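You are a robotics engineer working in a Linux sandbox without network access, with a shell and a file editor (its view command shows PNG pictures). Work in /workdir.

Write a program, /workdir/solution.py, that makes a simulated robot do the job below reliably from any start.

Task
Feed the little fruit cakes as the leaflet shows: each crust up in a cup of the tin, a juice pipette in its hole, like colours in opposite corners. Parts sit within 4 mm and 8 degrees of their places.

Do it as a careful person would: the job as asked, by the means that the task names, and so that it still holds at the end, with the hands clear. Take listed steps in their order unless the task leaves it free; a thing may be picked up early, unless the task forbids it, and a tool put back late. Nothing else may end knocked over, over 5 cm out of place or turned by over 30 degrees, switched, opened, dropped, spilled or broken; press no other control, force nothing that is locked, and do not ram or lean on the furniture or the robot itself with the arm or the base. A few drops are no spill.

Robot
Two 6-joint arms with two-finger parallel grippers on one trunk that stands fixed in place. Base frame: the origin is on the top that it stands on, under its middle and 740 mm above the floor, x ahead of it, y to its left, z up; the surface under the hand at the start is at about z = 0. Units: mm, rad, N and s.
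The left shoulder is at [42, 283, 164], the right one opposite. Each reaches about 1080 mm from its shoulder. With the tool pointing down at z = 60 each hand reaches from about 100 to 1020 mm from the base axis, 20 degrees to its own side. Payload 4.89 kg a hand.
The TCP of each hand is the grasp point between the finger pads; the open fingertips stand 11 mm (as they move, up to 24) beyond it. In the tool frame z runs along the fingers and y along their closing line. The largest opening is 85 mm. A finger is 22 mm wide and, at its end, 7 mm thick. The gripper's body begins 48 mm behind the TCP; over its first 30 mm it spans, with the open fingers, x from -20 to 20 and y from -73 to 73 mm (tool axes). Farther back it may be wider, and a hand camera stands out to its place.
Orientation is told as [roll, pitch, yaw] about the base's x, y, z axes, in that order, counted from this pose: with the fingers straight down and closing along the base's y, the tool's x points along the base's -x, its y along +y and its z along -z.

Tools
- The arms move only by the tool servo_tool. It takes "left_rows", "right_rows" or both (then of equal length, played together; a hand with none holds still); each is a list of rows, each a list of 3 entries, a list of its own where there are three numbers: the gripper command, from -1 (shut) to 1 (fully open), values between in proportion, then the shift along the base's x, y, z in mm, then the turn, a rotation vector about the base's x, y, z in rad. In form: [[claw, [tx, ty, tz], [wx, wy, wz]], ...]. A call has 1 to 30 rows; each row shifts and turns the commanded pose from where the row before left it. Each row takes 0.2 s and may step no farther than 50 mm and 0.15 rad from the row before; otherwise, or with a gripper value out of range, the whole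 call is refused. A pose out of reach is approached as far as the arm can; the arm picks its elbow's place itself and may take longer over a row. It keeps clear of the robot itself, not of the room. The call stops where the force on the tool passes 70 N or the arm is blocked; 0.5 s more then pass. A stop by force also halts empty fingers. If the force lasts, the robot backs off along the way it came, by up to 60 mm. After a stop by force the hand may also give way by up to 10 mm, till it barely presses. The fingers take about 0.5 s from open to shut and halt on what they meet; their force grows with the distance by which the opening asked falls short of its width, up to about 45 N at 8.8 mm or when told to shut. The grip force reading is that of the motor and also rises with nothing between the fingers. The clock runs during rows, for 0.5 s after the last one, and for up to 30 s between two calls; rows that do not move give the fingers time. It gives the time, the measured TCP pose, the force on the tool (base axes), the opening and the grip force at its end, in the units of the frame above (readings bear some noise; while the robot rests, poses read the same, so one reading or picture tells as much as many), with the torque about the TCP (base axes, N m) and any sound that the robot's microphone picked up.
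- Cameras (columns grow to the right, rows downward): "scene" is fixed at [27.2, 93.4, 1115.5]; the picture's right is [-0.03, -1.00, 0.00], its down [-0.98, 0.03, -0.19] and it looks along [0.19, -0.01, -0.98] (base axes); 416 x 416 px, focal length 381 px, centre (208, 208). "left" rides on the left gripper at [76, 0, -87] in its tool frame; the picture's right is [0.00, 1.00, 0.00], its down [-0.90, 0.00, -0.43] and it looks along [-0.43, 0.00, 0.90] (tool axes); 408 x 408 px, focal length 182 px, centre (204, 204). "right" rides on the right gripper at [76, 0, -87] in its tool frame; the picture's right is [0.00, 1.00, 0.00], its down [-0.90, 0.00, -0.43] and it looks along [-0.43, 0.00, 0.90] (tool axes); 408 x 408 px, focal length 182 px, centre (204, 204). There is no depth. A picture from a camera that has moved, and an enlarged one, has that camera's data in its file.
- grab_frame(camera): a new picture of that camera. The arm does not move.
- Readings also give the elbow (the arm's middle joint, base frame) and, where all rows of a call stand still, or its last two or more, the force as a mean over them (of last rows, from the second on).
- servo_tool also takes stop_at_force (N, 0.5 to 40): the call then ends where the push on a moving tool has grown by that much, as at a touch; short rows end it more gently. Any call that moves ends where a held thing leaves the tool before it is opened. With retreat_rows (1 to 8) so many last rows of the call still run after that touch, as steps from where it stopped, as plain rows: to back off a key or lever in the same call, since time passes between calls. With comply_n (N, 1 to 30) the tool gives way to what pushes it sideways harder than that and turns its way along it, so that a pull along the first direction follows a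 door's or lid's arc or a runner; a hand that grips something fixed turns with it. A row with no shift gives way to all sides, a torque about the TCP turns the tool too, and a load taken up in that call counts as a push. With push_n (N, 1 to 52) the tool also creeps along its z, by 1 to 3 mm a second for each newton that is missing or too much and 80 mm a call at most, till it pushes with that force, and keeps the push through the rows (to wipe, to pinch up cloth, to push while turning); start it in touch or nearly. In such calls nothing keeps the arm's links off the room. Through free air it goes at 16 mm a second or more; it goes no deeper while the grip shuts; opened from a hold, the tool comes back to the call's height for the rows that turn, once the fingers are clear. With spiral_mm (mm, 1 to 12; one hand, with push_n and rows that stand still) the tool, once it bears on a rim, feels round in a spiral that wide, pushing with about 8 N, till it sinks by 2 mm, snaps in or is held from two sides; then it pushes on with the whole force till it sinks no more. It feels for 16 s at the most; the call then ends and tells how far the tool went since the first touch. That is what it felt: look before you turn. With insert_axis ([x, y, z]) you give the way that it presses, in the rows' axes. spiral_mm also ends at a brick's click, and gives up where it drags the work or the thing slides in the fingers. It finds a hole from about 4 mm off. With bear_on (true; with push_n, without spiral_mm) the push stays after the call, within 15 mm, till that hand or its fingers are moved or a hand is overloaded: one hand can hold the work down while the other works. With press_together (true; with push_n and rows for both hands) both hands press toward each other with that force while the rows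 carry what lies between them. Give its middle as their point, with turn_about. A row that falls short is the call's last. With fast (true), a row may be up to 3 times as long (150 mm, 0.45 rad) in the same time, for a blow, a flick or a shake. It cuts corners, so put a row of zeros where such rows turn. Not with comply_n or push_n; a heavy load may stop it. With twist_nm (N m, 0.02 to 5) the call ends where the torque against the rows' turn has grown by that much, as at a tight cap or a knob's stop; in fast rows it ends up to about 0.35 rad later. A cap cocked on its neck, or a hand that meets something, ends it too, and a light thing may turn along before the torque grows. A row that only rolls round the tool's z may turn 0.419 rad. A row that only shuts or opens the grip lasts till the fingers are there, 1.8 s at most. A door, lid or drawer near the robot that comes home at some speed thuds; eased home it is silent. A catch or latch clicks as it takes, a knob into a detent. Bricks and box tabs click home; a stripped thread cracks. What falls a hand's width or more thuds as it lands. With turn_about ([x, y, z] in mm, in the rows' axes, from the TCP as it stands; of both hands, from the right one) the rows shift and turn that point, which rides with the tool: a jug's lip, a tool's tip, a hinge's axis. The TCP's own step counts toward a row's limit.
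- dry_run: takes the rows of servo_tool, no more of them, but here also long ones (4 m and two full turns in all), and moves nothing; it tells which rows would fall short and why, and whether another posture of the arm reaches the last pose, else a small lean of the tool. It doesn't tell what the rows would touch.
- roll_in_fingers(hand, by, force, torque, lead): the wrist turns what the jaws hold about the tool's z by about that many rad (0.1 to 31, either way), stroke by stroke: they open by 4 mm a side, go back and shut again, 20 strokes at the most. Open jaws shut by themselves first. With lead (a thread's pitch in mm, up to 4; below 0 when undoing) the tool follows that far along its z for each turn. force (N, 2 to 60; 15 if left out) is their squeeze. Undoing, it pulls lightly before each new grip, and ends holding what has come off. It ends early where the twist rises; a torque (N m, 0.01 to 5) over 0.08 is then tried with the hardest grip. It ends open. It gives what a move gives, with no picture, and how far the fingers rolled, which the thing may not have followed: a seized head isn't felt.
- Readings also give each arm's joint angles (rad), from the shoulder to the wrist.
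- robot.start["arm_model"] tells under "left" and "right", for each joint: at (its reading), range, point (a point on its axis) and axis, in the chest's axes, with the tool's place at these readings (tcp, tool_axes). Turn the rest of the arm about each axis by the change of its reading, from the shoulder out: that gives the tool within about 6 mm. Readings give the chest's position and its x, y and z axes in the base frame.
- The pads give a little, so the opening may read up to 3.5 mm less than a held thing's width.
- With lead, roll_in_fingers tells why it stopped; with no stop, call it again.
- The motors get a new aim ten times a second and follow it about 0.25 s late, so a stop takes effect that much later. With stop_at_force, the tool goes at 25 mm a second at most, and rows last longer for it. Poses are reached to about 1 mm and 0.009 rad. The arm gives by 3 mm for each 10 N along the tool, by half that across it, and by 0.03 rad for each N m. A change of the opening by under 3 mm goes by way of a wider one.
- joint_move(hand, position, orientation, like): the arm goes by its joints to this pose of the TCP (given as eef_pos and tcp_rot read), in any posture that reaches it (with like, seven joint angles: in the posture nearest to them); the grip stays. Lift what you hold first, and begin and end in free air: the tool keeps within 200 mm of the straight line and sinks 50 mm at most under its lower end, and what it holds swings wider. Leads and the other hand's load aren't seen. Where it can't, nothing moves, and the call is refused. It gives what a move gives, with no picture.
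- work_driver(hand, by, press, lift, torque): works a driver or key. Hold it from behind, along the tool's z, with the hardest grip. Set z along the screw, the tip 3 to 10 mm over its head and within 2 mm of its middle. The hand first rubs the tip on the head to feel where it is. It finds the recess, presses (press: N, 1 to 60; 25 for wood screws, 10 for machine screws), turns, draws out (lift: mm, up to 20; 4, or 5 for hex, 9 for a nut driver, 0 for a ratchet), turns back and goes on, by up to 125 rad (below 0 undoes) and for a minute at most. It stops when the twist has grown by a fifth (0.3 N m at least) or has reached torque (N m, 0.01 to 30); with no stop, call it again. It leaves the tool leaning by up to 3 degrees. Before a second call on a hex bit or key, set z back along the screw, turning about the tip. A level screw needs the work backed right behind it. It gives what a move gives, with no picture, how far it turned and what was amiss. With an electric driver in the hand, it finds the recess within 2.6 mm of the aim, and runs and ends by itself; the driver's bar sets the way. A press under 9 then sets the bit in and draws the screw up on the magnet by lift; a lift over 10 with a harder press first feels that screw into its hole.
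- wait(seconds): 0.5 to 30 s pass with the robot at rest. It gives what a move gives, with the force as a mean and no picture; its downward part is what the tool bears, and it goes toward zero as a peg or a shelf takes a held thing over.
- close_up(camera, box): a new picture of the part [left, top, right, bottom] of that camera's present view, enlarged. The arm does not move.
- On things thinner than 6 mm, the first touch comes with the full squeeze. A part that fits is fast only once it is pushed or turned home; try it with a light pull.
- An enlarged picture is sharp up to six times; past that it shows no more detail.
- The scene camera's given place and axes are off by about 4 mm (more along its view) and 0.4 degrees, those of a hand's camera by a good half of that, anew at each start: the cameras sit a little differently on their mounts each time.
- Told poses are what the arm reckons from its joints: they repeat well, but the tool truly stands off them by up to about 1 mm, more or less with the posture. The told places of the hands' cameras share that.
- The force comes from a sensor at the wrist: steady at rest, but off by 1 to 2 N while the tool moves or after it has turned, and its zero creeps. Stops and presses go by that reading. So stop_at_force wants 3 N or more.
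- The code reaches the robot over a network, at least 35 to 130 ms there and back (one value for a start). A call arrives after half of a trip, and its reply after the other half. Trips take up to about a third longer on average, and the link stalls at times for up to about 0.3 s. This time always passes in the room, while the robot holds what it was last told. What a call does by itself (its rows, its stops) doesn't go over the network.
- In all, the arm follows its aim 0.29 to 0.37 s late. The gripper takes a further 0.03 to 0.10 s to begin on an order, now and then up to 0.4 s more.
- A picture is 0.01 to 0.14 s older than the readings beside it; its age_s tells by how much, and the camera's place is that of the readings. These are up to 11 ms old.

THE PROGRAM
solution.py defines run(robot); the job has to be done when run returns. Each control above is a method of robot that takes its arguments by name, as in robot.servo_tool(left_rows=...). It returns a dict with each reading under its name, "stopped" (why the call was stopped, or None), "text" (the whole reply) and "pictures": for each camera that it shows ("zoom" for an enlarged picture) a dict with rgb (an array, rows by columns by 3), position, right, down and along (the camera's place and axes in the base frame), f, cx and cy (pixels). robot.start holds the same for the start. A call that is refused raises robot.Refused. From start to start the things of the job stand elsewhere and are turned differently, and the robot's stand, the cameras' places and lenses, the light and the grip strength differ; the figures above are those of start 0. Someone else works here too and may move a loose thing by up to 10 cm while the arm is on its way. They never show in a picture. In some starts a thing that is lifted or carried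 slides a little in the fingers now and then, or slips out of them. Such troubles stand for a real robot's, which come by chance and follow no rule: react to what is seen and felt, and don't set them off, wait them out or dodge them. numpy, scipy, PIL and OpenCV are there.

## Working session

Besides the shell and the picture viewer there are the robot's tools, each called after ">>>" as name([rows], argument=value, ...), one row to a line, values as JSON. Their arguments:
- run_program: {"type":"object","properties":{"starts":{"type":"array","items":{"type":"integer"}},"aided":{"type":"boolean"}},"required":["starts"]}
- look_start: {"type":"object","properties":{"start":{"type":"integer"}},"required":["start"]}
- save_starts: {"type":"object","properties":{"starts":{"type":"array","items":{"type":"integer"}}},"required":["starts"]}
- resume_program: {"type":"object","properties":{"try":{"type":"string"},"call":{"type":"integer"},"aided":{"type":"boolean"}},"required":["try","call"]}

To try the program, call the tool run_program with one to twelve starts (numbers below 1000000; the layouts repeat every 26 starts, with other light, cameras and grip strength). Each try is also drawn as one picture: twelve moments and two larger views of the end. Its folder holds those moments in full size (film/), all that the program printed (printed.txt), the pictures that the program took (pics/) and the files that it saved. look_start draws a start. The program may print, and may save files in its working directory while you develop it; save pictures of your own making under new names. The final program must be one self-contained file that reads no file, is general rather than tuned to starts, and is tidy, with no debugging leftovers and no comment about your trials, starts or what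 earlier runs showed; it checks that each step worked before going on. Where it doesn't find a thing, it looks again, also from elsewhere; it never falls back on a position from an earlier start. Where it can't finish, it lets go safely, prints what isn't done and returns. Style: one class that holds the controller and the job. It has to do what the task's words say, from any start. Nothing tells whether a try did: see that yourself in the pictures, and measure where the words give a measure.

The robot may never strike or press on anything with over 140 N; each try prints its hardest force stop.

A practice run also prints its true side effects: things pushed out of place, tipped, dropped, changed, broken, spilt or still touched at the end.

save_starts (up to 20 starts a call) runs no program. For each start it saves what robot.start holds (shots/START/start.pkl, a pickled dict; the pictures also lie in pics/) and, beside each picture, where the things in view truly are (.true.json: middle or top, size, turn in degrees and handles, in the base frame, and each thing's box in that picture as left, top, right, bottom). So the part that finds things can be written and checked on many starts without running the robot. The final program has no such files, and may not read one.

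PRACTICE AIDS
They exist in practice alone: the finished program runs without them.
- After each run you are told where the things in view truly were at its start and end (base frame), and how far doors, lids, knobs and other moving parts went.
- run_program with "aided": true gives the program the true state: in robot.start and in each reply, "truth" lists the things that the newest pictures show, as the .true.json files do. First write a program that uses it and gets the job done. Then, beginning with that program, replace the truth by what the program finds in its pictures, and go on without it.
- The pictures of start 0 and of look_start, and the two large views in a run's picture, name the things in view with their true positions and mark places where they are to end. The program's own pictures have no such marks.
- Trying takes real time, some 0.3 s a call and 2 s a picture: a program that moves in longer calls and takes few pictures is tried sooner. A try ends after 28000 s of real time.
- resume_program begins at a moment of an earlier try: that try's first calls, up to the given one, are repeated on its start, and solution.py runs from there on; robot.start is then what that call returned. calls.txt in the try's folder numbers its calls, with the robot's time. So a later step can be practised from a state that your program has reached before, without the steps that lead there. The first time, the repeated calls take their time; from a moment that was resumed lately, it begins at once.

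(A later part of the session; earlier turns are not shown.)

View /workdir/my/a.png

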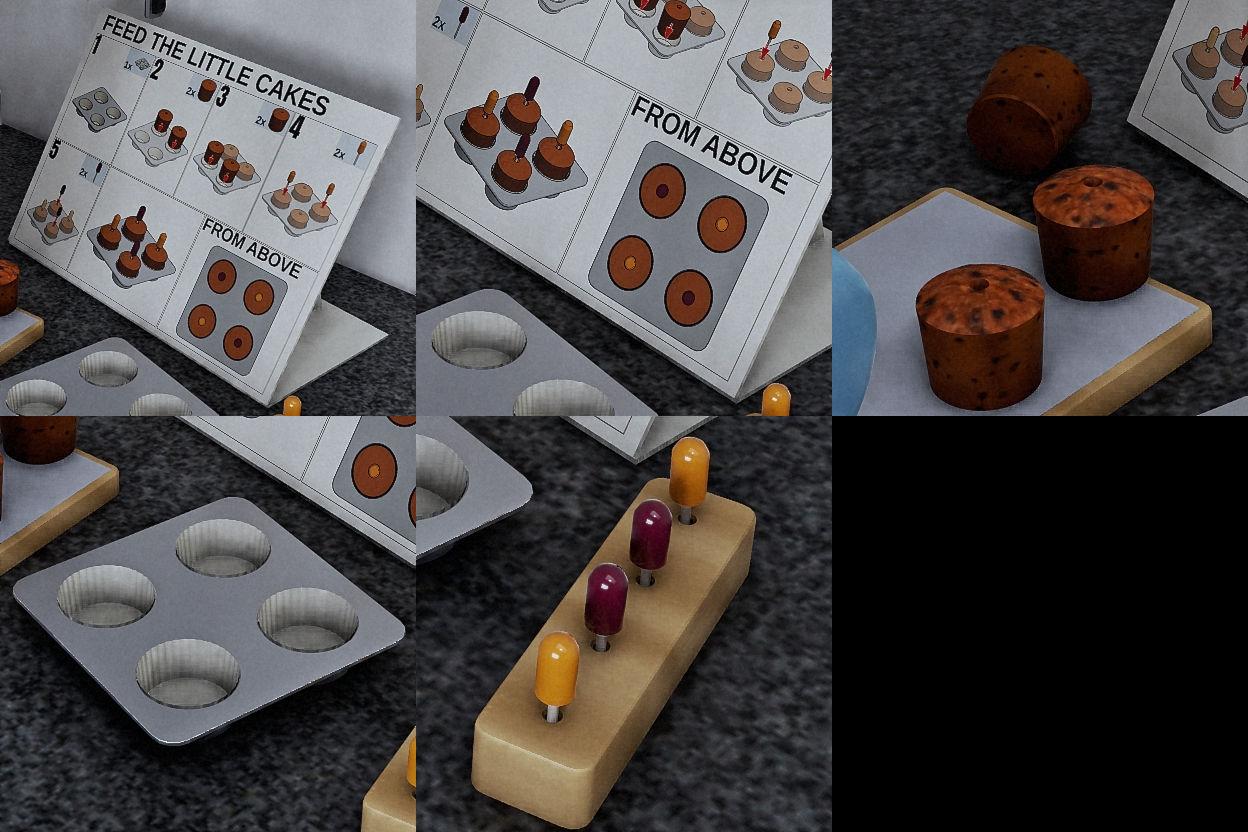

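View /workdir/runs/003_start12/film.png

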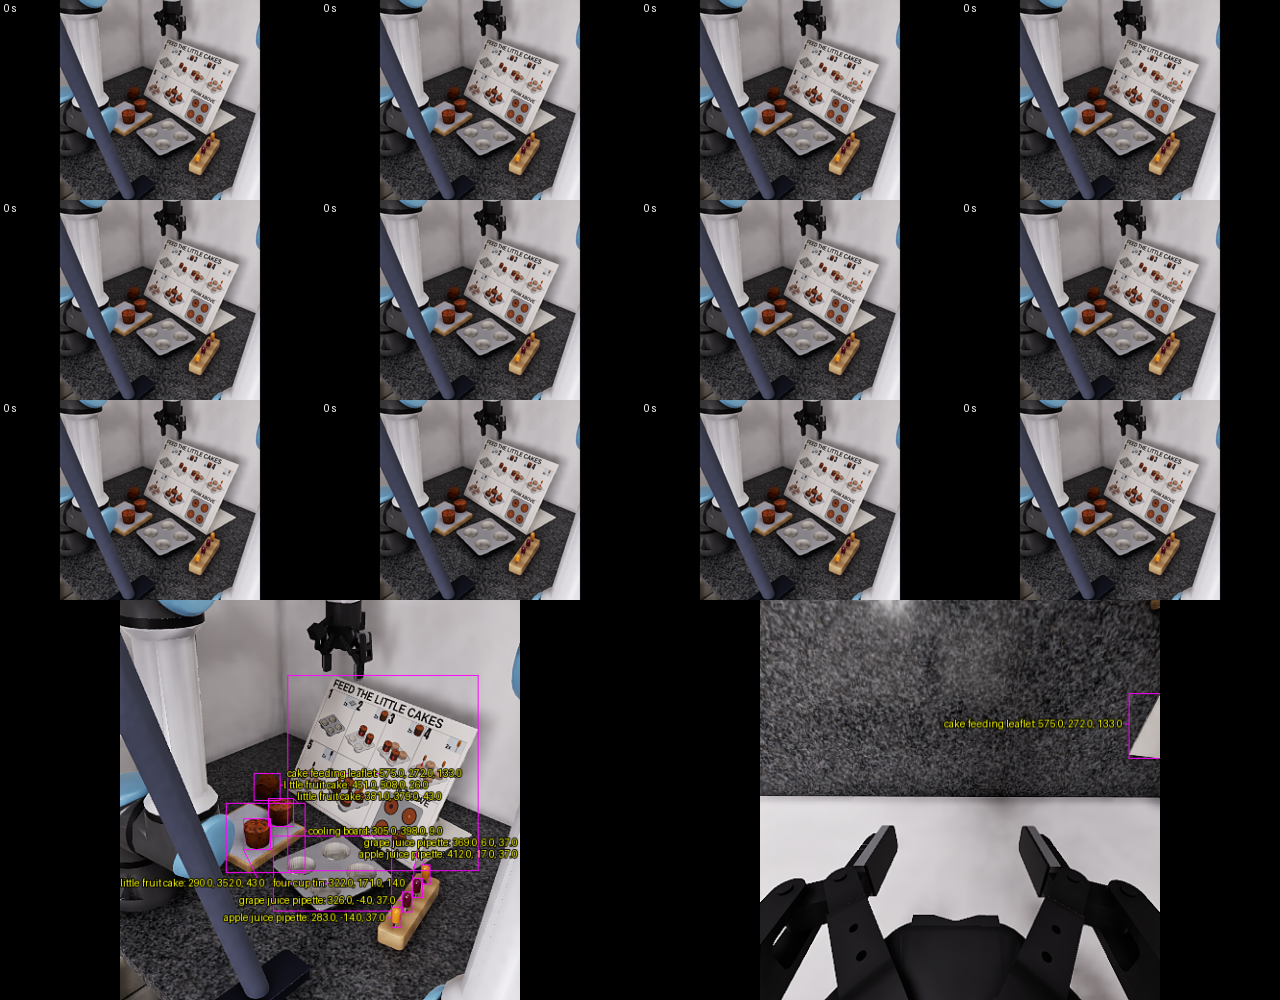

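>>> look_start(start=3)

```text
time: 0.0
left_eef_pos: [387.3, -20.9, 331.7]
left_tcp_rot: [0.0, -0.002, -0.002]
left_contact_force: [0.0, 0.0, 0.0]
left_wrist_torque: [0.0, 0.0, 0.0]
left_opening: 85.2
left_grip_force: 0.1
left_joint angles: [0.686, 0.096, 0.0, 1.51, 1.606, 1.571, 0.684]
left_elbow: [87.0, 388.9, 587.0]
right_eef_pos: [573.1, -511.9, 291.5]
right_tcp_rot: [0.0, 0.0, -0.004]
right_contact_force: [0.0, 0.0, 0.0]
right_wrist_torque: [0.0, 0.0, 0.0]
right_opening: 85.2
right_grip_force: 0.0
right_joint angles: [-0.438, 0.037, 0.0, 1.676, 1.712, 1.571, -0.435]
right_elbow: [77.1, -419.9, 588.9]
chest position: [0.0, 0.0, 164.0]
chest axes: [[1.0, 0.0, 0.0], [0.0, 1.0, 0.0], [0.0, 0.0, 1.0]]
pictures: runs/004_start3/pics/000_scene.png, runs/004_start3/pics/000_right.png, runs/004_start3/pics/000_left.png
```

```bash
cd /workdir; cat > my/k0.py <<'E'
import pickle, numpy as np
from scipy.spatial.transform import Rotation as Ro
np.set_printoptions(precision=2,suppress=True,linewidth=200)
for i in [0,3,12,22]:
    d=pickle.load(open(f'shots/{i}/start.pkl','rb'))
    for h in ['left','right']:
        m=d['arm_model'][h]
        P=np.array(m['point']);A=np.array(m['axis']);q=np.array(m['at']);t=np.array(m['tcp']);T=np.array(m['tool_axes'])
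        for j in range(7):
            if j==2: continue
            R=Ro.from_rotvec(-q[j]*A[j]/np.linalg.norm(A[j])).as_matrix()
            for k in range(j+1,7):
                P[k]=P[j]+R@(P[k]-P[j]);A[k]=R@A[k]
            t=P[j]+R@(t-P[j]);T=T@R.T
        print(i,h,P[[0,1,3,4,5,6]].ravel(),t)
        if i==0: print(A.ravel(),T.ravel())
E
python3 my/k0.py; python3 -c "
import scipy,cv2,numpy;print(scipy.__version__,cv2.__version__,numpy.__version__)"; which gcc g++ cc; python3 -c "import torch"; python3 -c "import mujoco"; python3 -c "import matplotlib"
```

```text
0 left [ 60.   420.     0.    59.98 281.96   0.    59.95 413.04 425.08  59.95 413.02 817.08  60.02 285.99 817.08 159.99 185.93 817.09] [160.    43.93 817.1 ]
[ 0.  0. -1. -0.  1.  0.  0.  0.  0. -0.  1. -0.  0. -1.  0.  1.  0.  0. -0.  1.  0.] [-1. -0.  0. -0.  0. -1.  0. -1. -0.]
0 right [  60.   -420.      0.     60.05 -282.04    0.     59.99 -413.    425.05   60.04 -412.99  817.09   60.03 -286.07  817.09  160.03 -186.13  817.11] [160.02 -44.03 817.08]
[ 0.  0.  1. -0.  1.  0.  0.  0.  0. -0.  1.  0.  0. -1. -0. -1. -0.  0. -0.  1. -0.] [-1. -0.  0.  0.  0.  1. -0.  1. -0.]
3 left [ 60.   420.     0.    59.99 282.     0.    59.92 413.03 425.04  59.91 413.04 817.05  59.93 286.05 817.05 159.9  186.06 817.16] [159.95  43.96 817.15]
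3 right [  60.   -420.      0.     60.02 -281.99    0.     59.98 -412.98  425.08   59.97 -412.97  817.15   59.98 -286.01  817.15  159.93 -185.98  817.18] [159.96 -43.98 817.14]
12 left [ 60.   420.     0.    60.01 282.03   0.    60.02 413.01 425.08  60.03 413.   817.    60.09 286.04 817.   160.12 186.03 816.98] [160.06  43.93 817.  ]
12 right [  60.   -420.      0.     60.03 -282.      0.     59.91 -412.96  425.07   59.95 -413.    817.14   59.89 -286.    817.14  159.98 -185.98  817.16] [159.99 -43.98 817.1 ]
22 left [ 60.   420.     0.    60.04 282.01   0.    60.04 413.02 425.03  60.09 412.99 816.95  60.13 286.02 816.95 160.17 186.03 816.97] [160.22  44.03 816.98]
22 right [  60.   -420.      0.     59.99 -282.      0.     59.98 -412.98  425.     59.95 -413.05  817.04   59.96 -286.05  817.04  159.9  -186.08  817.09] [159.96 -44.08 817.09]
1.16.1 4.12.0 2.3.5which: no gcc in (/usr/local/sbin:/usr/local/bin:/usr/sbin:/usr/bin:/sbin:/bin)
which: no g++ in (/usr/local/sbin:/usr/local/bin:/usr/sbin:/usr/bin:/sbin:/bin)
which: no cc in (/usr/local/sbin:/usr/local/bin:/usr/sbin:/usr/bin:/sbin:/bin)
Traceback (most recent call last):
  File "<string>", line 1, in <module>
    import torch
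ModuleNotFoundError: No module named 'torch'
Traceback (most recent call last):
  File "<string>", line 1, in <module>
    import matplotlib
ModuleNotFoundError: No module named 'matplotlib'
```

```bash
cd /workdir; cat > my/u.py <<'E'
import pickle, numpy as np, cv2, json
np.set_printoptions(precision=2,suppress=True,linewidth=200)
def start(i): return pickle.load(open(f'/workdir/shots/{i}/start.pkl','rb'))
def proj(p,X):
    d=np.asarray(X,float)-p['position']; z=d@p['along']
    return np.stack([p['cx']+p['f']*(d@p['right'])/z, p['cy']+p['f']*(d@p['down'])/z],-1)
def ray(p,u,v): 
    d=p['along']+(u-p['cx'])/p['f']*p['right']+(v-p['cy'])/p['f']*p['down']; return d/np.linalg.norm(d)
def onz(p,u,v,z=0):
    d=ray(p,u,v); return p['position']+d*(z-p['position'][2])/d[2]
def rect(p,z,x0,x1,y0,y1,s):
    xs=np.arange(x1,x0,-s);ys=np.arange(y1,y0,-s)
    X=np.stack(list(np.meshgrid(xs,ys,indexing='ij'))+[np.full((len(xs),len(ys)),z)],-1)
    uv=proj(p,X).astype(np.float32)-0.5
    uv[(X-p['position'])@p['along']<1]=-9
    return cv2.remap(np.ascontiguousarray(p['rgb']),uv[...,0],uv[...,1],cv2.INTER_LINEAR)
def mont(ims,cols,name):
    ims=list(ims)
    while len(ims)%cols: ims.append(np.zeros_like(ims[0]))
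    cv2.imwrite(name,np.vstack([np.hstack(ims[i:i+cols]) for i in range(0,len(ims),cols)])[...,::-1])
E
cd my; python3 -c "
from u import *
ims=[]
for i in [0,3,4,6,7,8,10,13,15,17,18,19,21,22,24]:
    im=rect(start(i)['pictures']['scene'],0,-300,900,-200,1000,5)
    for y in range(500,1000,100): cv2.line(im,((1000-y)//5,0),((1000-y)//5,240),(0,255,0) if y==700 else (0,120,255),1)
    for x in (700,800): cv2.line(im,(0,(900-x)//5),(240,(900-x)//5),(0,255,0) if x==700 else (0,120,255),1)
    cv2.putText(im,str(i),(200,230),0,.7,(255,255,0),2)
    ims.append(im)
mont(ims,5,'a.png')
"
```

```text
(no output)
```

View /workdir/my/a.png

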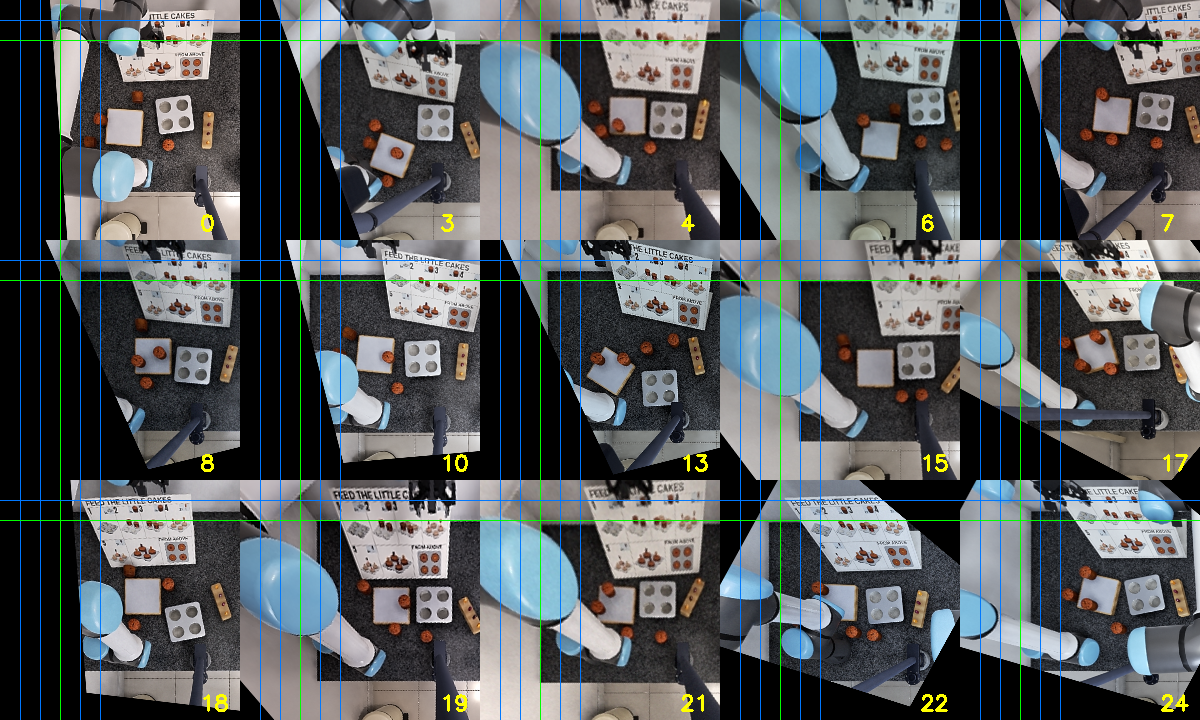

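```bash
cd /workdir; cat > solution.py <<'E'
import numpy as np, cv2, pickle, time
def proj(p,X):
    d=np.asarray(X,float)-p['position']; z=d@p['along']
    return np.array([p['cx']+p['f']*(d@p['right'])/z, p['cy']+p['f']*(d@p['down'])/z]),z
def run(robot):
    out={}
    sc=robot.start['pictures']['scene']
    def zoom(n,X,r):
        c,z=proj(sc,X); h=min(200,r*sc['f']/z); c=np.clip(c,h,416-h)
        out[n]=robot.close_up(camera='scene',box=[int(c[0]-h),int(c[1]-h),int(c[0]+h),int(c[1]+h)])['pictures']['zoom']
    zoom('pole',[0,0,60],150)
    zoom('rh',np.array(robot.start['right_eef_pos'])+[0,0,90],150)
    zoom('lh',np.array(robot.start['left_eef_pos'])+[0,0,90],150)
    t=time.time()
    r=robot.servo_tool(left_rows=[[1,[0,0,30],[0,0,0]]]*3)
    print(time.time()-t,{k:(v if k!='pictures' else list(v)) for k,v in r.items()})
    t=time.time();r=robot.grab_frame(camera='left');print(time.time()-t,{k:(v if k!='pictures' else list(v)) for k,v in r.items()})
    r=robot.dry_run(left_rows=[[1,[-350,200,-200],[0,0,0]]]); print(r)
    pickle.dump(out,open('out.pkl','wb'))
E
```

```text
(no output)
```

>>> run_program(starts=[14,20,22])

```text
start 14: the program ran to its end; ended at 2 s after 6 calls; force stops 0; side effects: none; picture: runs/005_start14/film.png
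truly, at the start (base frame, mm): four cup tin middle [354.0, 133.0, 14.0], turned -171.0 degrees; little fruit cake middle [222.0, 480.0, 26.0], turned 39.0 degrees; apple juice pipette middle [284.0, -61.0, 37.0], turned -78.0 degrees; little fruit cake middle [154.0, 281.0, 25.0], turned -116.0 degrees; grape juice pipette middle [327.0, -51.0, 37.0], turned -78.0 degrees; apple juice pipette middle [413.0, -32.0, 37.0], turned -78.0 degrees; grape juice pipette middle [370.0, -42.0, 37.0], turned -78.0 degrees; cake feeding leaflet middle [606.0, 96.0, 133.0], turned -89.0 degrees; cooling board middle [356.0, 350.0, 9.0], turned -90.0 degrees
truly, at the end (base frame, mm): four cup tin middle [354.0, 133.0, 14.0], turned -171.0 degrees; little fruit cake middle [222.0, 480.0, 26.0], turned 39.0 degrees; apple juice pipette middle [284.0, -61.0, 37.0], turned -78.0 degrees; little fruit cake middle [154.0, 281.0, 25.0], turned -116.0 degrees; grape juice pipette middle [327.0, -51.0, 37.0], turned -78.0 degrees; apple juice pipette middle [413.0, -32.0, 37.0], turned -78.0 degrees; grape juice pipette middle [370.0, -42.0, 37.0], turned -78.0 degrees; cake feeding leaflet middle [606.0, 96.0, 133.0], turned -89.0 degrees
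0.663977861404419 {'stopped': None, 'text': "time: 1.7\nleft_eef_pos: [624.1, 225.5, 396.1]\nleft_tcp_rot: [0.0, 0.0, 0.0]\nleft_contact_force: [-0.3, -0.2, 0.0]\nleft_wrist_torque: [0.03, -0.03, -0.01]\nleft_opening: 85.2\nleft_grip_force: 0.1\nleft_joint angles: [0.105, 0.223, 0.0, 1.196, 1.417, 1.571, 0.105]\nleft_elbow: [153.0, 402.9, 579.1]\nright_eef_pos: [624.4, -278.9, 340.7]\nright_tcp_rot: [0.0, -0.002, 0.0]\nright_contact_force: [0.0, -0.2, 0.1]\nright_wrist_torque: [0.04, 0.0, 0.0]\nright_opening: 85.2\nright_grip_force: 0.1\nright_joint angles: [0.012, 0.175, 0.0, 1.396, 1.571, 1.571, 0.012]\nright_elbow: [134.1, -412.0, 582.9]\nleft joints allow a turn about the tool's z of: [3.142, -2.967]\nchest position: [-0.0, 0.1, 164.0]\nchest axes: [[1.0, 0.0, 0.0], [0.0, 1.0, 0.0], [0.0, 0.0, 1.0]]", 'time': 1.7, 'left_eef_pos': [624.1, 225.5, 396.1], 'left_tcp_rot': [0.0, 0.0, 0.0], 'left_contact_force': [-0.3, -0.2, 0.0], 'left_wrist_torque': [0.03, -0.03, -0.01], 'left_opening': 85.2, 'left_grip_force': 0.1, 'left_joint angles': [0.105, 0.223, 0.0, 1.196, 1.417, 1.571, 0.105], 'left_elbow': [153.0, 402.9, 579.1], 'right_eef_pos': [624.4, -278.9, 340.7], 'right_tcp_rot': [0.0, -0.002, 0.0], 'right_contact_force': [0.0, -0.2, 0.1], 'right_wrist_torque': [0.04, 0.0, 0.0], 'right_opening': 85.2, 'right_grip_force': 0.1, 'right_joint angles': [0.012, 0.175, 0.0, 1.396, 1.571, 1.571, 0.012], 'right_elbow': [134.1, -412.0, 582.9], "left joints allow a turn about the tool's z of": [3.142, -2.967], 'chest position': [-0.0, 0.1, 164.0], 'chest axes': [[1.0, 0.0, 0.0], [0.0, 1.0, 0.0], [0.0, 0.0, 1.0]], 'pictures': []}
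0.5596668720245361 {'stopped': None, 'text': 'taken', 'taken': '', 'pictures': ['left']}
{'stopped': None, 'text': 'every row is in reach', 'every row is in reach': '', 'pictures': {}}

start 20: the program ran to its end; ended at 2 s after 6 calls; force stops 0; side effects: none; picture: runs/005_start20/film.png
truly, at the start (base frame, mm): four cup tin middle [315.0, 75.0, 14.0], turned -90.0 degrees; little fruit cake middle [357.0, 421.0, 25.0], turned -59.0 degrees; apple juice pipette middle [297.0, -87.0, 37.0], turned -105.0 degrees; little fruit cake middle [365.0, 232.0, 43.0], turned 61.0 degrees; grape juice pipette middle [340.0, -98.0, 37.0], turned -105.0 degrees; apple juice pipette middle [426.0, -119.0, 37.0], turned -105.0 degrees; little fruit cake middle [443.0, 278.0, 26.0], turned -103.0 degrees; grape juice pipette middle [383.0, -109.0, 37.0], turned -105.0 degrees; cake feeding leaflet middle [609.0, 46.0, 133.0], turned -89.0 degrees; pipette rack middle [362.0, -103.0, 15.0], turned -105.0 degrees; cooling board middle [299.0, 272.0, 9.0], turned -86.0 degrees
truly, at the end (base frame, mm): four cup tin middle [315.0, 75.0, 14.0], turned -90.0 degrees; little fruit cake middle [357.0, 421.0, 25.0], turned -59.0 degrees; apple juice pipette middle [297.0, -87.0, 37.0], turned -105.0 degrees; little fruit cake middle [365.0, 232.0, 43.0], turned 61.0 degrees; grape juice pipette middle [340.0, -98.0, 37.0], turned -105.0 degrees; apple juice pipette middle [426.0, -119.0, 37.0], turned -105.0 degrees; little fruit cake middle [443.0, 278.0, 26.0], turned -103.0 degrees; grape juice pipette middle [383.0, -109.0, 37.0], turned -105.0 degrees; cake feeding leaflet middle [609.0, 46.0, 133.0], turned -89.0 degrees; pipette rack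 middle [362.0, -103.0, 15.0], turned -105.0 degrees
0.5739500522613525 {'stopped': None, 'text': "time: 1.8\nleft_eef_pos: [549.8, 109.1, 362.1]\nleft_tcp_rot: [-0.001, -0.002, 0.002]\nleft_contact_force: [-0.2, -0.1, -0.2]\nleft_wrist_torque: [0.03, -0.02, -0.02]\nleft_opening: 85.3\nleft_grip_force: 0.1\nleft_joint angles: [0.333, 0.173, 0.0, 1.344, 1.517, 1.571, 0.335]\nleft_elbow: [126.2, 389.9, 583.0]\nright_eef_pos: [533.2, -343.4, 337.3]\nright_tcp_rot: [0.0, 0.0, 0.0]\nright_contact_force: [-0.5, -0.9, 0.2]\nright_wrist_torque: [0.13, -0.06, 0.01]\nright_opening: 85.3\nright_grip_force: 0.0\nright_joint angles: [-0.122, -0.073, 0.0, 1.667, 1.592, 1.571, -0.122]\nright_elbow: [30.1, -408.9, 587.9]\nleft joints allow a turn about the tool's z of: [3.316, -2.618]\nchest position: [0.1, -0.1, 163.9]\nchest axes: [[1.0, 0.0, 0.0], [0.0, 1.0, 0.0], [0.0, 0.0, 1.0]]", 'time': 1.8, 'left_eef_pos': [549.8, 109.1, 362.1], 'left_tcp_rot': [-0.001, -0.002, 0.002], 'left_contact_force': [-0.2, -0.1, -0.2], 'left_wrist_torque': [0.03, -0.02, -0.02], 'left_opening': 85.3, 'left_grip_force': 0.1, 'left_joint angles': [0.333, 0.173, 0.0, 1.344, 1.517, 1.571, 0.335], 'left_elbow': [126.2, 389.9, 583.0], 'right_eef_pos': [533.2, -343.4, 337.3], 'right_tcp_rot': [0.0, 0.0, 0.0], 'right_contact_force': [-0.5, -0.9, 0.2], 'right_wrist_torque': [0.13, -0.06, 0.01], 'right_opening': 85.3, 'right_grip_force': 0.0, 'right_joint angles': [-0.122, -0.073, 0.0, 1.667, 1.592, 1.571, -0.122], 'right_elbow': [30.1, -408.9, 587.9], "left joints allow a turn about the tool's z of": [3.316, -2.618], 'chest position': [0.1, -0.1, 163.9], 'chest axes': [[1.0, 0.0, 0.0], [0.0, 1.0, 0.0], [0.0, 0.0, 1.0]], 'pictures': []}
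0.39449453353881836 {'stopped': None, 'text': 'taken', 'taken': '', 'pictures': ['left']}
{'stopped': None, 'text': 'every row is in reach', 'every row is in reach': '', 'pictures': {}}

start 22: the program ran to its end; ended at 2 s after 6 calls; force stops 0; side effects: none; picture: runs/005_start22/film.png
truly, at the start (base frame, mm): four cup tin middle [270.0, 165.0, 14.0], turned -85.0 degrees; little fruit cake middle [187.0, 581.0, 26.0], turned -135.0 degrees; apple juice pipette middle [186.0, 7.0, 37.0], turned -101.0 degrees; little fruit cake middle [137.0, 316.0, 25.0], turned 173.0 degrees; grape juice pipette middle [230.0, -1.0, 37.0], turned -101.0 degrees; little fruit cake middle [121.0, 215.0, 25.0], turned -98.0 degrees; apple juice pipette middle [317.0, -17.0, 37.0], turned -101.0 degrees; little fruit cake middle [343.0, 464.0, 43.0], turned 54.0 degrees; grape juice pipette middle [273.0, -9.0, 37.0], turned -101.0 degrees; cooling board middle [286.0, 402.0, 9.0], turned -92.0 degrees
truly, at the end (base frame, mm): four cup tin middle [270.0, 165.0, 14.0], turned -85.0 degrees; little fruit cake middle [187.0, 581.0, 26.0], turned -135.0 degrees; apple juice pipette middle [186.0, 7.0, 37.0], turned -101.0 degrees; little fruit cake middle [137.0, 316.0, 25.0], turned 173.0 degrees; grape juice pipette middle [230.0, -1.0, 37.0], turned -101.0 degrees; little fruit cake middle [121.0, 215.0, 25.0], turned -98.0 degrees; apple juice pipette middle [317.0, -17.0, 37.0], turned -101.0 degrees; little fruit cake middle [343.0, 464.0, 43.0], turned 54.0 degrees; grape juice pipette middle [273.0, -9.0, 37.0], turned -101.0 degrees
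0.5669882297515869 {'stopped': None, 'text': "time: 1.6\nleft_eef_pos: [358.5, 677.2, 384.0]\nleft_tcp_rot: [0.001, 0.0, 0.0]\nleft_contact_force: [-0.1, 0.0, -0.3]\nleft_wrist_torque: [-0.03, -0.02, -0.02]\nleft_opening: 85.2\nleft_grip_force: 0.0\nleft_joint angles: [-1.058, -0.281, 0.0, 1.714, 1.435, 1.571, -1.058]\nleft_elbow: [7.9, 314.1, 571.9]\nright_eef_pos: [513.4, -282.5, 271.9]\nright_tcp_rot: [0.002, 0.0, -0.002]\nright_contact_force: [0.2, 0.0, 0.0]\nright_wrist_torque: [0.01, 0.03, 0.0]\nright_opening: 85.2\nright_grip_force: 0.1\nright_joint angles: [0.007, -0.072, 0.0, 1.833, 1.759, 1.569, 0.01]\nright_elbow: [28.9, -413.2, 588.1]\nleft joints allow a turn about the tool's z of: [1.92, -4.014]\nchest position: [-0.2, 0.2, 164.0]\nchest axes: [[1.0, 0.0, 0.0], [0.0, 1.0, 0.0], [0.0, 0.0, 1.0]]", 'time': 1.6, 'left_eef_pos': [358.5, 677.2, 384.0], 'left_tcp_rot': [0.001, 0.0, 0.0], 'left_contact_force': [-0.1, 0.0, -0.3], 'left_wrist_torque': [-0.03, -0.02, -0.02], 'left_opening': 85.2, 'left_grip_force': 0.0, 'left_joint angles': [-1.058, -0.281, 0.0, 1.714, 1.435, 1.571, -1.058], 'left_elbow': [7.9, 314.1, 571.9], 'right_eef_pos': [513.4, -282.5, 271.9], 'right_tcp_rot': [0.002, 0.0, -0.002], 'right_contact_force': [0.2, 0.0, 0.0], 'right_wrist_torque': [0.01, 0.03, 0.0], 'right_opening': 85.2, 'right_grip_force': 0.1, 'right_joint angles': [0.007, -0.072, 0.0, 1.833, 1.759, 1.569, 0.01], 'right_elbow': [28.9, -413.2, 588.1], "left joints allow a turn about the tool's z of": [1.92, -4.014], 'chest position': [-0.2, 0.2, 164.0], 'chest axes': [[1.0, 0.0, 0.0], [0.0, 1.0, 0.0], [0.0, 0.0, 1.0]], 'pictures': []}
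0.39499926567077637 {'stopped': None, 'text': 'taken', 'taken': '', 'pictures': ['left']}
{'stopped': None, 'text': 'every row is in reach', 'every row is in reach': '', 'pictures': {}}
```

```bash
cd /workdir/my; cat > ov.py <<'E'
from u import *
from scipy.spatial.transform import Rotation as Ro
import itertools
ims=[]
def box(im,p,c,h,R=np.eye(3),o=np.zeros(3),col=(0,255,0)):
    S=np.array(list(itertools.product([-1,1],repeat=3)))
    P=proj(p,o+(np.array(c)+S*h)@R.T)
    for a in range(8):
        for b in range(a):
            if np.abs(S[a]-S[b]).sum()==2: cv2.line(im,tuple(P[a].astype(int)),tuple(P[b].astype(int)),col,1)
for i,ns in [(14,['pole','rh']),(20,['lh','rh']),(22,['pole'])]:
    o=pickle.load(open(f'../runs/005_start{i}/out.pkl','rb')); s=start(i)
    for n in ns:
        p=o[n]; im=(255*(p['rgb']/255.)**0.55).astype(np.uint8)
        if n=='pole':
            box(im,p,[0,0,45],[60,45,45])
        else:
            t=np.array(s[{'l':'left','r':'right'}[n[0]]+'_eef_pos']);R=np.diag([-1.,1,-1])
            box(im,p,[0,0,-63],[20,73,15],R,t); box(im,p,[76,0,-87],[2,2,2],R,t,(255,0,0)); box(im,p,[0,0,-142],[40,40,0],R,t); box(im,p,[0,0,-8],[11,49,19],R,t)
        ims.append(im)
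mont(ims,3,'a.png')
E
python3 ov.py
```

```text
(no output)
```

View /workdir/my/a.png

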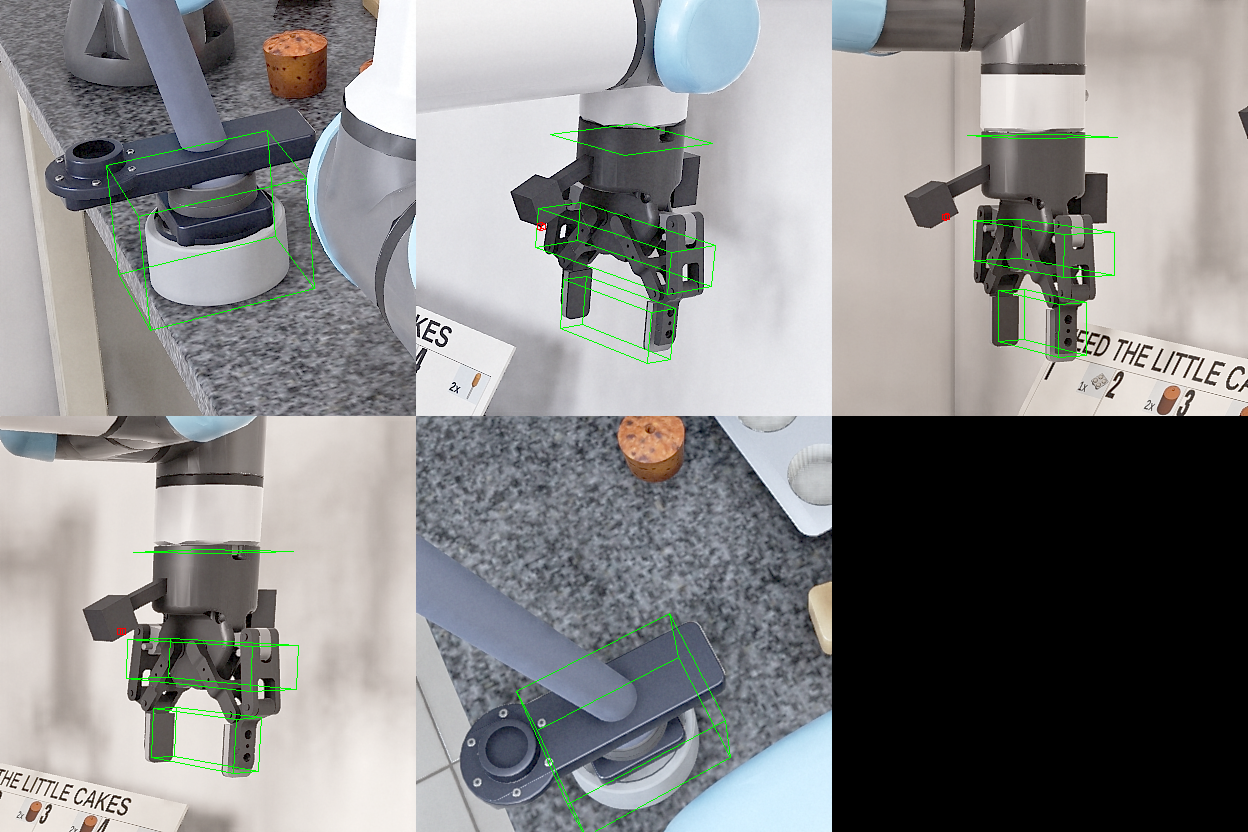

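```bash
mkdir -p /workdir/src; cd /workdir/src; cat > 00_head.py <<'E'
"""Feed the little fruit cakes: four cakes crust up in the tin, a juice pipette in each.

Lengths are in mm and angles in rad. A pose is a pair (position, rotation matrix) in the base frame.
"""
import itertools
from types import SimpleNamespace as Record

import cv2
import numpy as np
from scipy import ndimage
from scipy.optimize import least_squares
from scipy.spatial.transform import Rotation

HANDS = ("left", "right")
OTHER = {"left": "right", "right": "left"}
UP = np.array([0.0, 0.0, 1.0])
DOWN = np.diag([-1.0, 1.0, -1.0])

# The left arm with all joints at zero; the right arm is its mirror image.
MIRROR = {"left": np.array([1.0, 1.0, 1.0]), "right": np.array([1.0, -1.0, 1.0])}
JOINT_POINTS = np.array([[60, 420, 164], [60, 282, 164], [60, 413, 589],
                         [60, 413, 981], [60, 286, 981], [160, 186, 981]], float)
JOINT_AXES = np.array([[0, 0, -1], [0, 1, 0], [0, 1, 0], [0, -1, 0], [1, 0, 0], [0, 1, 0]], float)
JOINT_LOW = np.array([-2.0, -1.5, 0.35, -1.0, 0.45, -2.95])
JOINT_HIGH = np.array([2.0, 1.8, 2.78, 4.6, 2.69, 2.95])
ZERO_TCP = np.array([160.0, 44.0, 981.0])
ZERO_TOOL = np.array([[-1.0, 0, 0], [0, 0, -1], [0, -1, 0]])
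UPPER_ARM, FOREARM, WRIST_SIDE, WRIST_LINK, HAND_LENGTH = 425.0, 392.0, 134.0, 100.0, 242.0
# Capsules round the links: joints before the link, both ends, radius.
LINKS = [(1, (60, 420, 100), (60, 420, 195), 62), (2, (60, 360, 164), (60, 250, 164), 63),
         (2, (60, 282, 164), (60, 282, 589), 50), (2, (60, 250, 589), (60, 420, 589), 63),
         (3, (60, 413, 589), (60, 413, 981), 42), (3, (60, 440, 981), (60, 286, 981), 44),
         (4, (32, 286, 981), (160, 286, 981), 44), (5, (160, 314, 981), (160, 170, 981), 43)]
FULL_OPENING = 85.0
E
cat > 10_geom.py <<'E'


class CakeFeeder:
    """Controller and job."""

    def __init__(self, robot):
        self.robot = robot
        self.state = dict(robot.start)
        self.width = {hand: FULL_OPENING for hand in HANDS}
        self.held = {hand: None for hand in HANDS}
        self.mount = {hand: np.zeros(6) for hand in HANDS}
        self.random = np.random.default_rng(0)
        self.walls = Record(back=690.0, left=900.0)
        self.boxes = {}
        self.parts = []

    # ------------------------------------------------------------------ geometry

    @staticmethod
    def unit(vectors):
        vectors = np.asarray(vectors, float)
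        return vectors / np.maximum(np.linalg.norm(vectors, axis=-1, keepdims=True), 1e-9)

    @staticmethod
    def turn(rotation_vectors):
        return Rotation.from_rotvec(rotation_vectors).as_matrix()

    @staticmethod
    def turn_between(start, end):
        return Rotation.from_matrix(end @ start.T).as_rotvec()

    def tool_axes(self, yaw, pitch=0.0, roll=0.0):
        """The tool pointing down, leaned about its closing line and across it, then turned about the vertical."""
        return self.turn([0, 0, yaw]) @ self.turn([roll, 0, 0]) @ self.turn([0, pitch, 0]) @ DOWN

    # ---------------------------------------------------------------- kinematics

    def link_frames(self, joints):
        """For many postures, the motion of each link of the left arm away from the zero posture."""
        rotation, shift, frames = np.eye(3)[None], np.zeros((1, 3)), []
        for angles, point, axis in zip(np.atleast_2d(joints).T, JOINT_POINTS, JOINT_AXES):
            turned = rotation @ self.turn(angles[:, None] * axis)
            rotation, shift = turned, shift + rotation @ point - turned @ point
            frames.append((rotation, shift))
        return frames

    def forward(self, hand, joints):
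        rotation, shift = self.link_frames(joints)[-1]
        mirror = MIRROR[hand]
        return (rotation @ ZERO_TCP + shift) * mirror, rotation @ ZERO_TOOL * np.outer(mirror, mirror)

    def inverse(self, hand, positions, rotations):
        """Elbow-up joint angles for many poses; NaN where a pose is out of reach."""
        mirror = MIRROR[hand]
        rotations = np.reshape(rotations, (-1, 3, 3)) * np.outer(mirror, mirror)
        x, y, z = (np.reshape(positions, (-1, 3)) * mirror - HAND_LENGTH * rotations[:, :, 2] - JOINT_POINTS[0]).T
        reach = np.sqrt(np.maximum(x * x + y * y - WRIST_SIDE ** 2, 0))
        pan = np.arctan2(-WRIST_SIDE, reach) - np.arctan2(y, x)
        wrist = self.turn(pan[:, None] * UP) @ rotations @ ZERO_TOOL.T
        pitch = np.arctan2(wrist[:, 0, 1], wrist[:, 2, 1])
        ahead, above = reach - WRIST_LINK * np.cos(pitch), z + WRIST_LINK * np.sin(pitch)
        bend = (ahead ** 2 + above ** 2 - UPPER_ARM ** 2 - FOREARM ** 2) / (2 * UPPER_ARM * FOREARM)
        elbow = np.arccos(np.clip(bend, -1, 1))
        lift = np.arctan2(ahead, above) - np.arctan2(FOREARM * np.sin(elbow), UPPER_ARM + FOREARM * np.cos(elbow))
        joints = np.stack([pan, lift, elbow, lift + elbow - pitch, np.arccos(np.clip(wrist[:, 1, 1], -1, 1)),
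                           np.arctan2(wrist[:, 1, 0], -wrist[:, 1, 2])], axis=1)
        joints[(reach < 90) | (joints < JOINT_LOW).any(1) | (joints > JOINT_HIGH).any(1)] = np.nan
        return joints

    def pose(self, hand):
        turned = Rotation.from_euler("xyz", self.state[hand + "_tcp_rot"]).as_matrix()
        return np.array(self.state[hand + "_eef_pos"], float), turned @ DOWN

    def joints(self, hand):
        return np.delete(np.array(self.state[hand + "_joint angles"], float), 2)

    # ---------------------------------------------------------------- clearance

    @staticmethod
    def fingertip(width):
        """How far the fingertips stand beyond the TCP at this opening."""
        return np.sqrt(57.0 ** 2 - (width / 2 - 5.5) ** 2) - 32.7

    def hand_balls(self, width):
        """Balls (x, y, z, radius) that fill the gripper and its camera, in the tool frame."""
        tip, half = self.fingertip(width), width / 2
        balls = [(0, 0, -100, 40), (82, 0, -99, 21), (58, 0, -112, 10), (-46, 0, -90, 19), (-46, 0, -106, 19)]
        for side, edge in itertools.product((-1, 1), repeat=2):
            balls += [(7.5 * edge, side * (half + 3.5), tip - back, 4) for back in (3.5, 11)]
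            balls += [(6 * edge, side * (half + 6), tip - back, 6) for back in (20, 30)]
            balls += [(6 * edge, side * (half + 12), tip - 46, 13), (5 * edge, side * (half + 19), tip - 62, 14),
                      (5 * edge, side * (0.6 * half + 33), -74, 15), (8 * edge, side * 22, -72, 24)]
        return np.array(balls, float)

    def arm_capsules(self, hand, joints):
        frames = self.link_frames(joints)
        return [tuple((frames[n - 1][0] @ np.array(end, float) + frames[n - 1][1]) * MIRROR[hand] for end in (a, b))
                + (radius,) for n, a, b, radius in LINKS]
E
cd ../my; cat > ov2.py <<'E'
from u import *
exec(open('../src/00_head.py').read()+open('../src/10_geom.py').read())
ims=[]
for i in [14,20,23,15,17,22]:
    s=start(i); c=CakeFeeder(Record(start=s)); p=s['pictures']['scene']; im=(255*(p['rgb']/255.)**0.6).astype(np.uint8)
    m=np.zeros((416,416),np.uint8)
    def ball(X,r):
        z=(X-p['position'])@p['along']
        if z<150: return
        d=c.unit(np.random.randn(150,3))*r+X
        cv2.fillConvexPoly(m,cv2.convexHull(proj(p,d).astype(np.int32)),1)
    def flush(col):
        cv2.drawContours(im,cv2.findContours(m,cv2.RETR_LIST,cv2.CHAIN_APPROX_NONE)[0],-1,col,1); m[:]=0
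    for h in HANDS:
        q=c.joints(h); P,R=c.pose(h); fp,fr=c.forward(h,q)
        if i==14: print(fp-P,np.abs(fr-R).max(),c.inverse(h,P,R)-q)
        for a,b,r in c.arm_capsules(h,q):
            for t in np.linspace(0,1,20): ball(a[0]+t*(b[0]-a[0]),r)
        for b in c.hand_balls(85): ball(P+R@b[:3],b[3])
        flush((0,255,0) if h=='left' else (255,0,0))
    for t in np.linspace(0,1,60): ball(np.array([0,0,100])+t*np.array([-165,0,740]),20)
    flush((255,255,0))
    ims.append(im)
mont(ims,3,'a.png')
E
python3 ov2.py
```

```text
[[-0.44 -0.23  0.3 ]] 0.0009731459958274868 [[-0.  0.  0.  0. -0. -0.]]
[[-0.25 -0.57 -0.17]] 0.0019975546468799597 [[ 0. -0.  0.  0. -0.  0.]]
```

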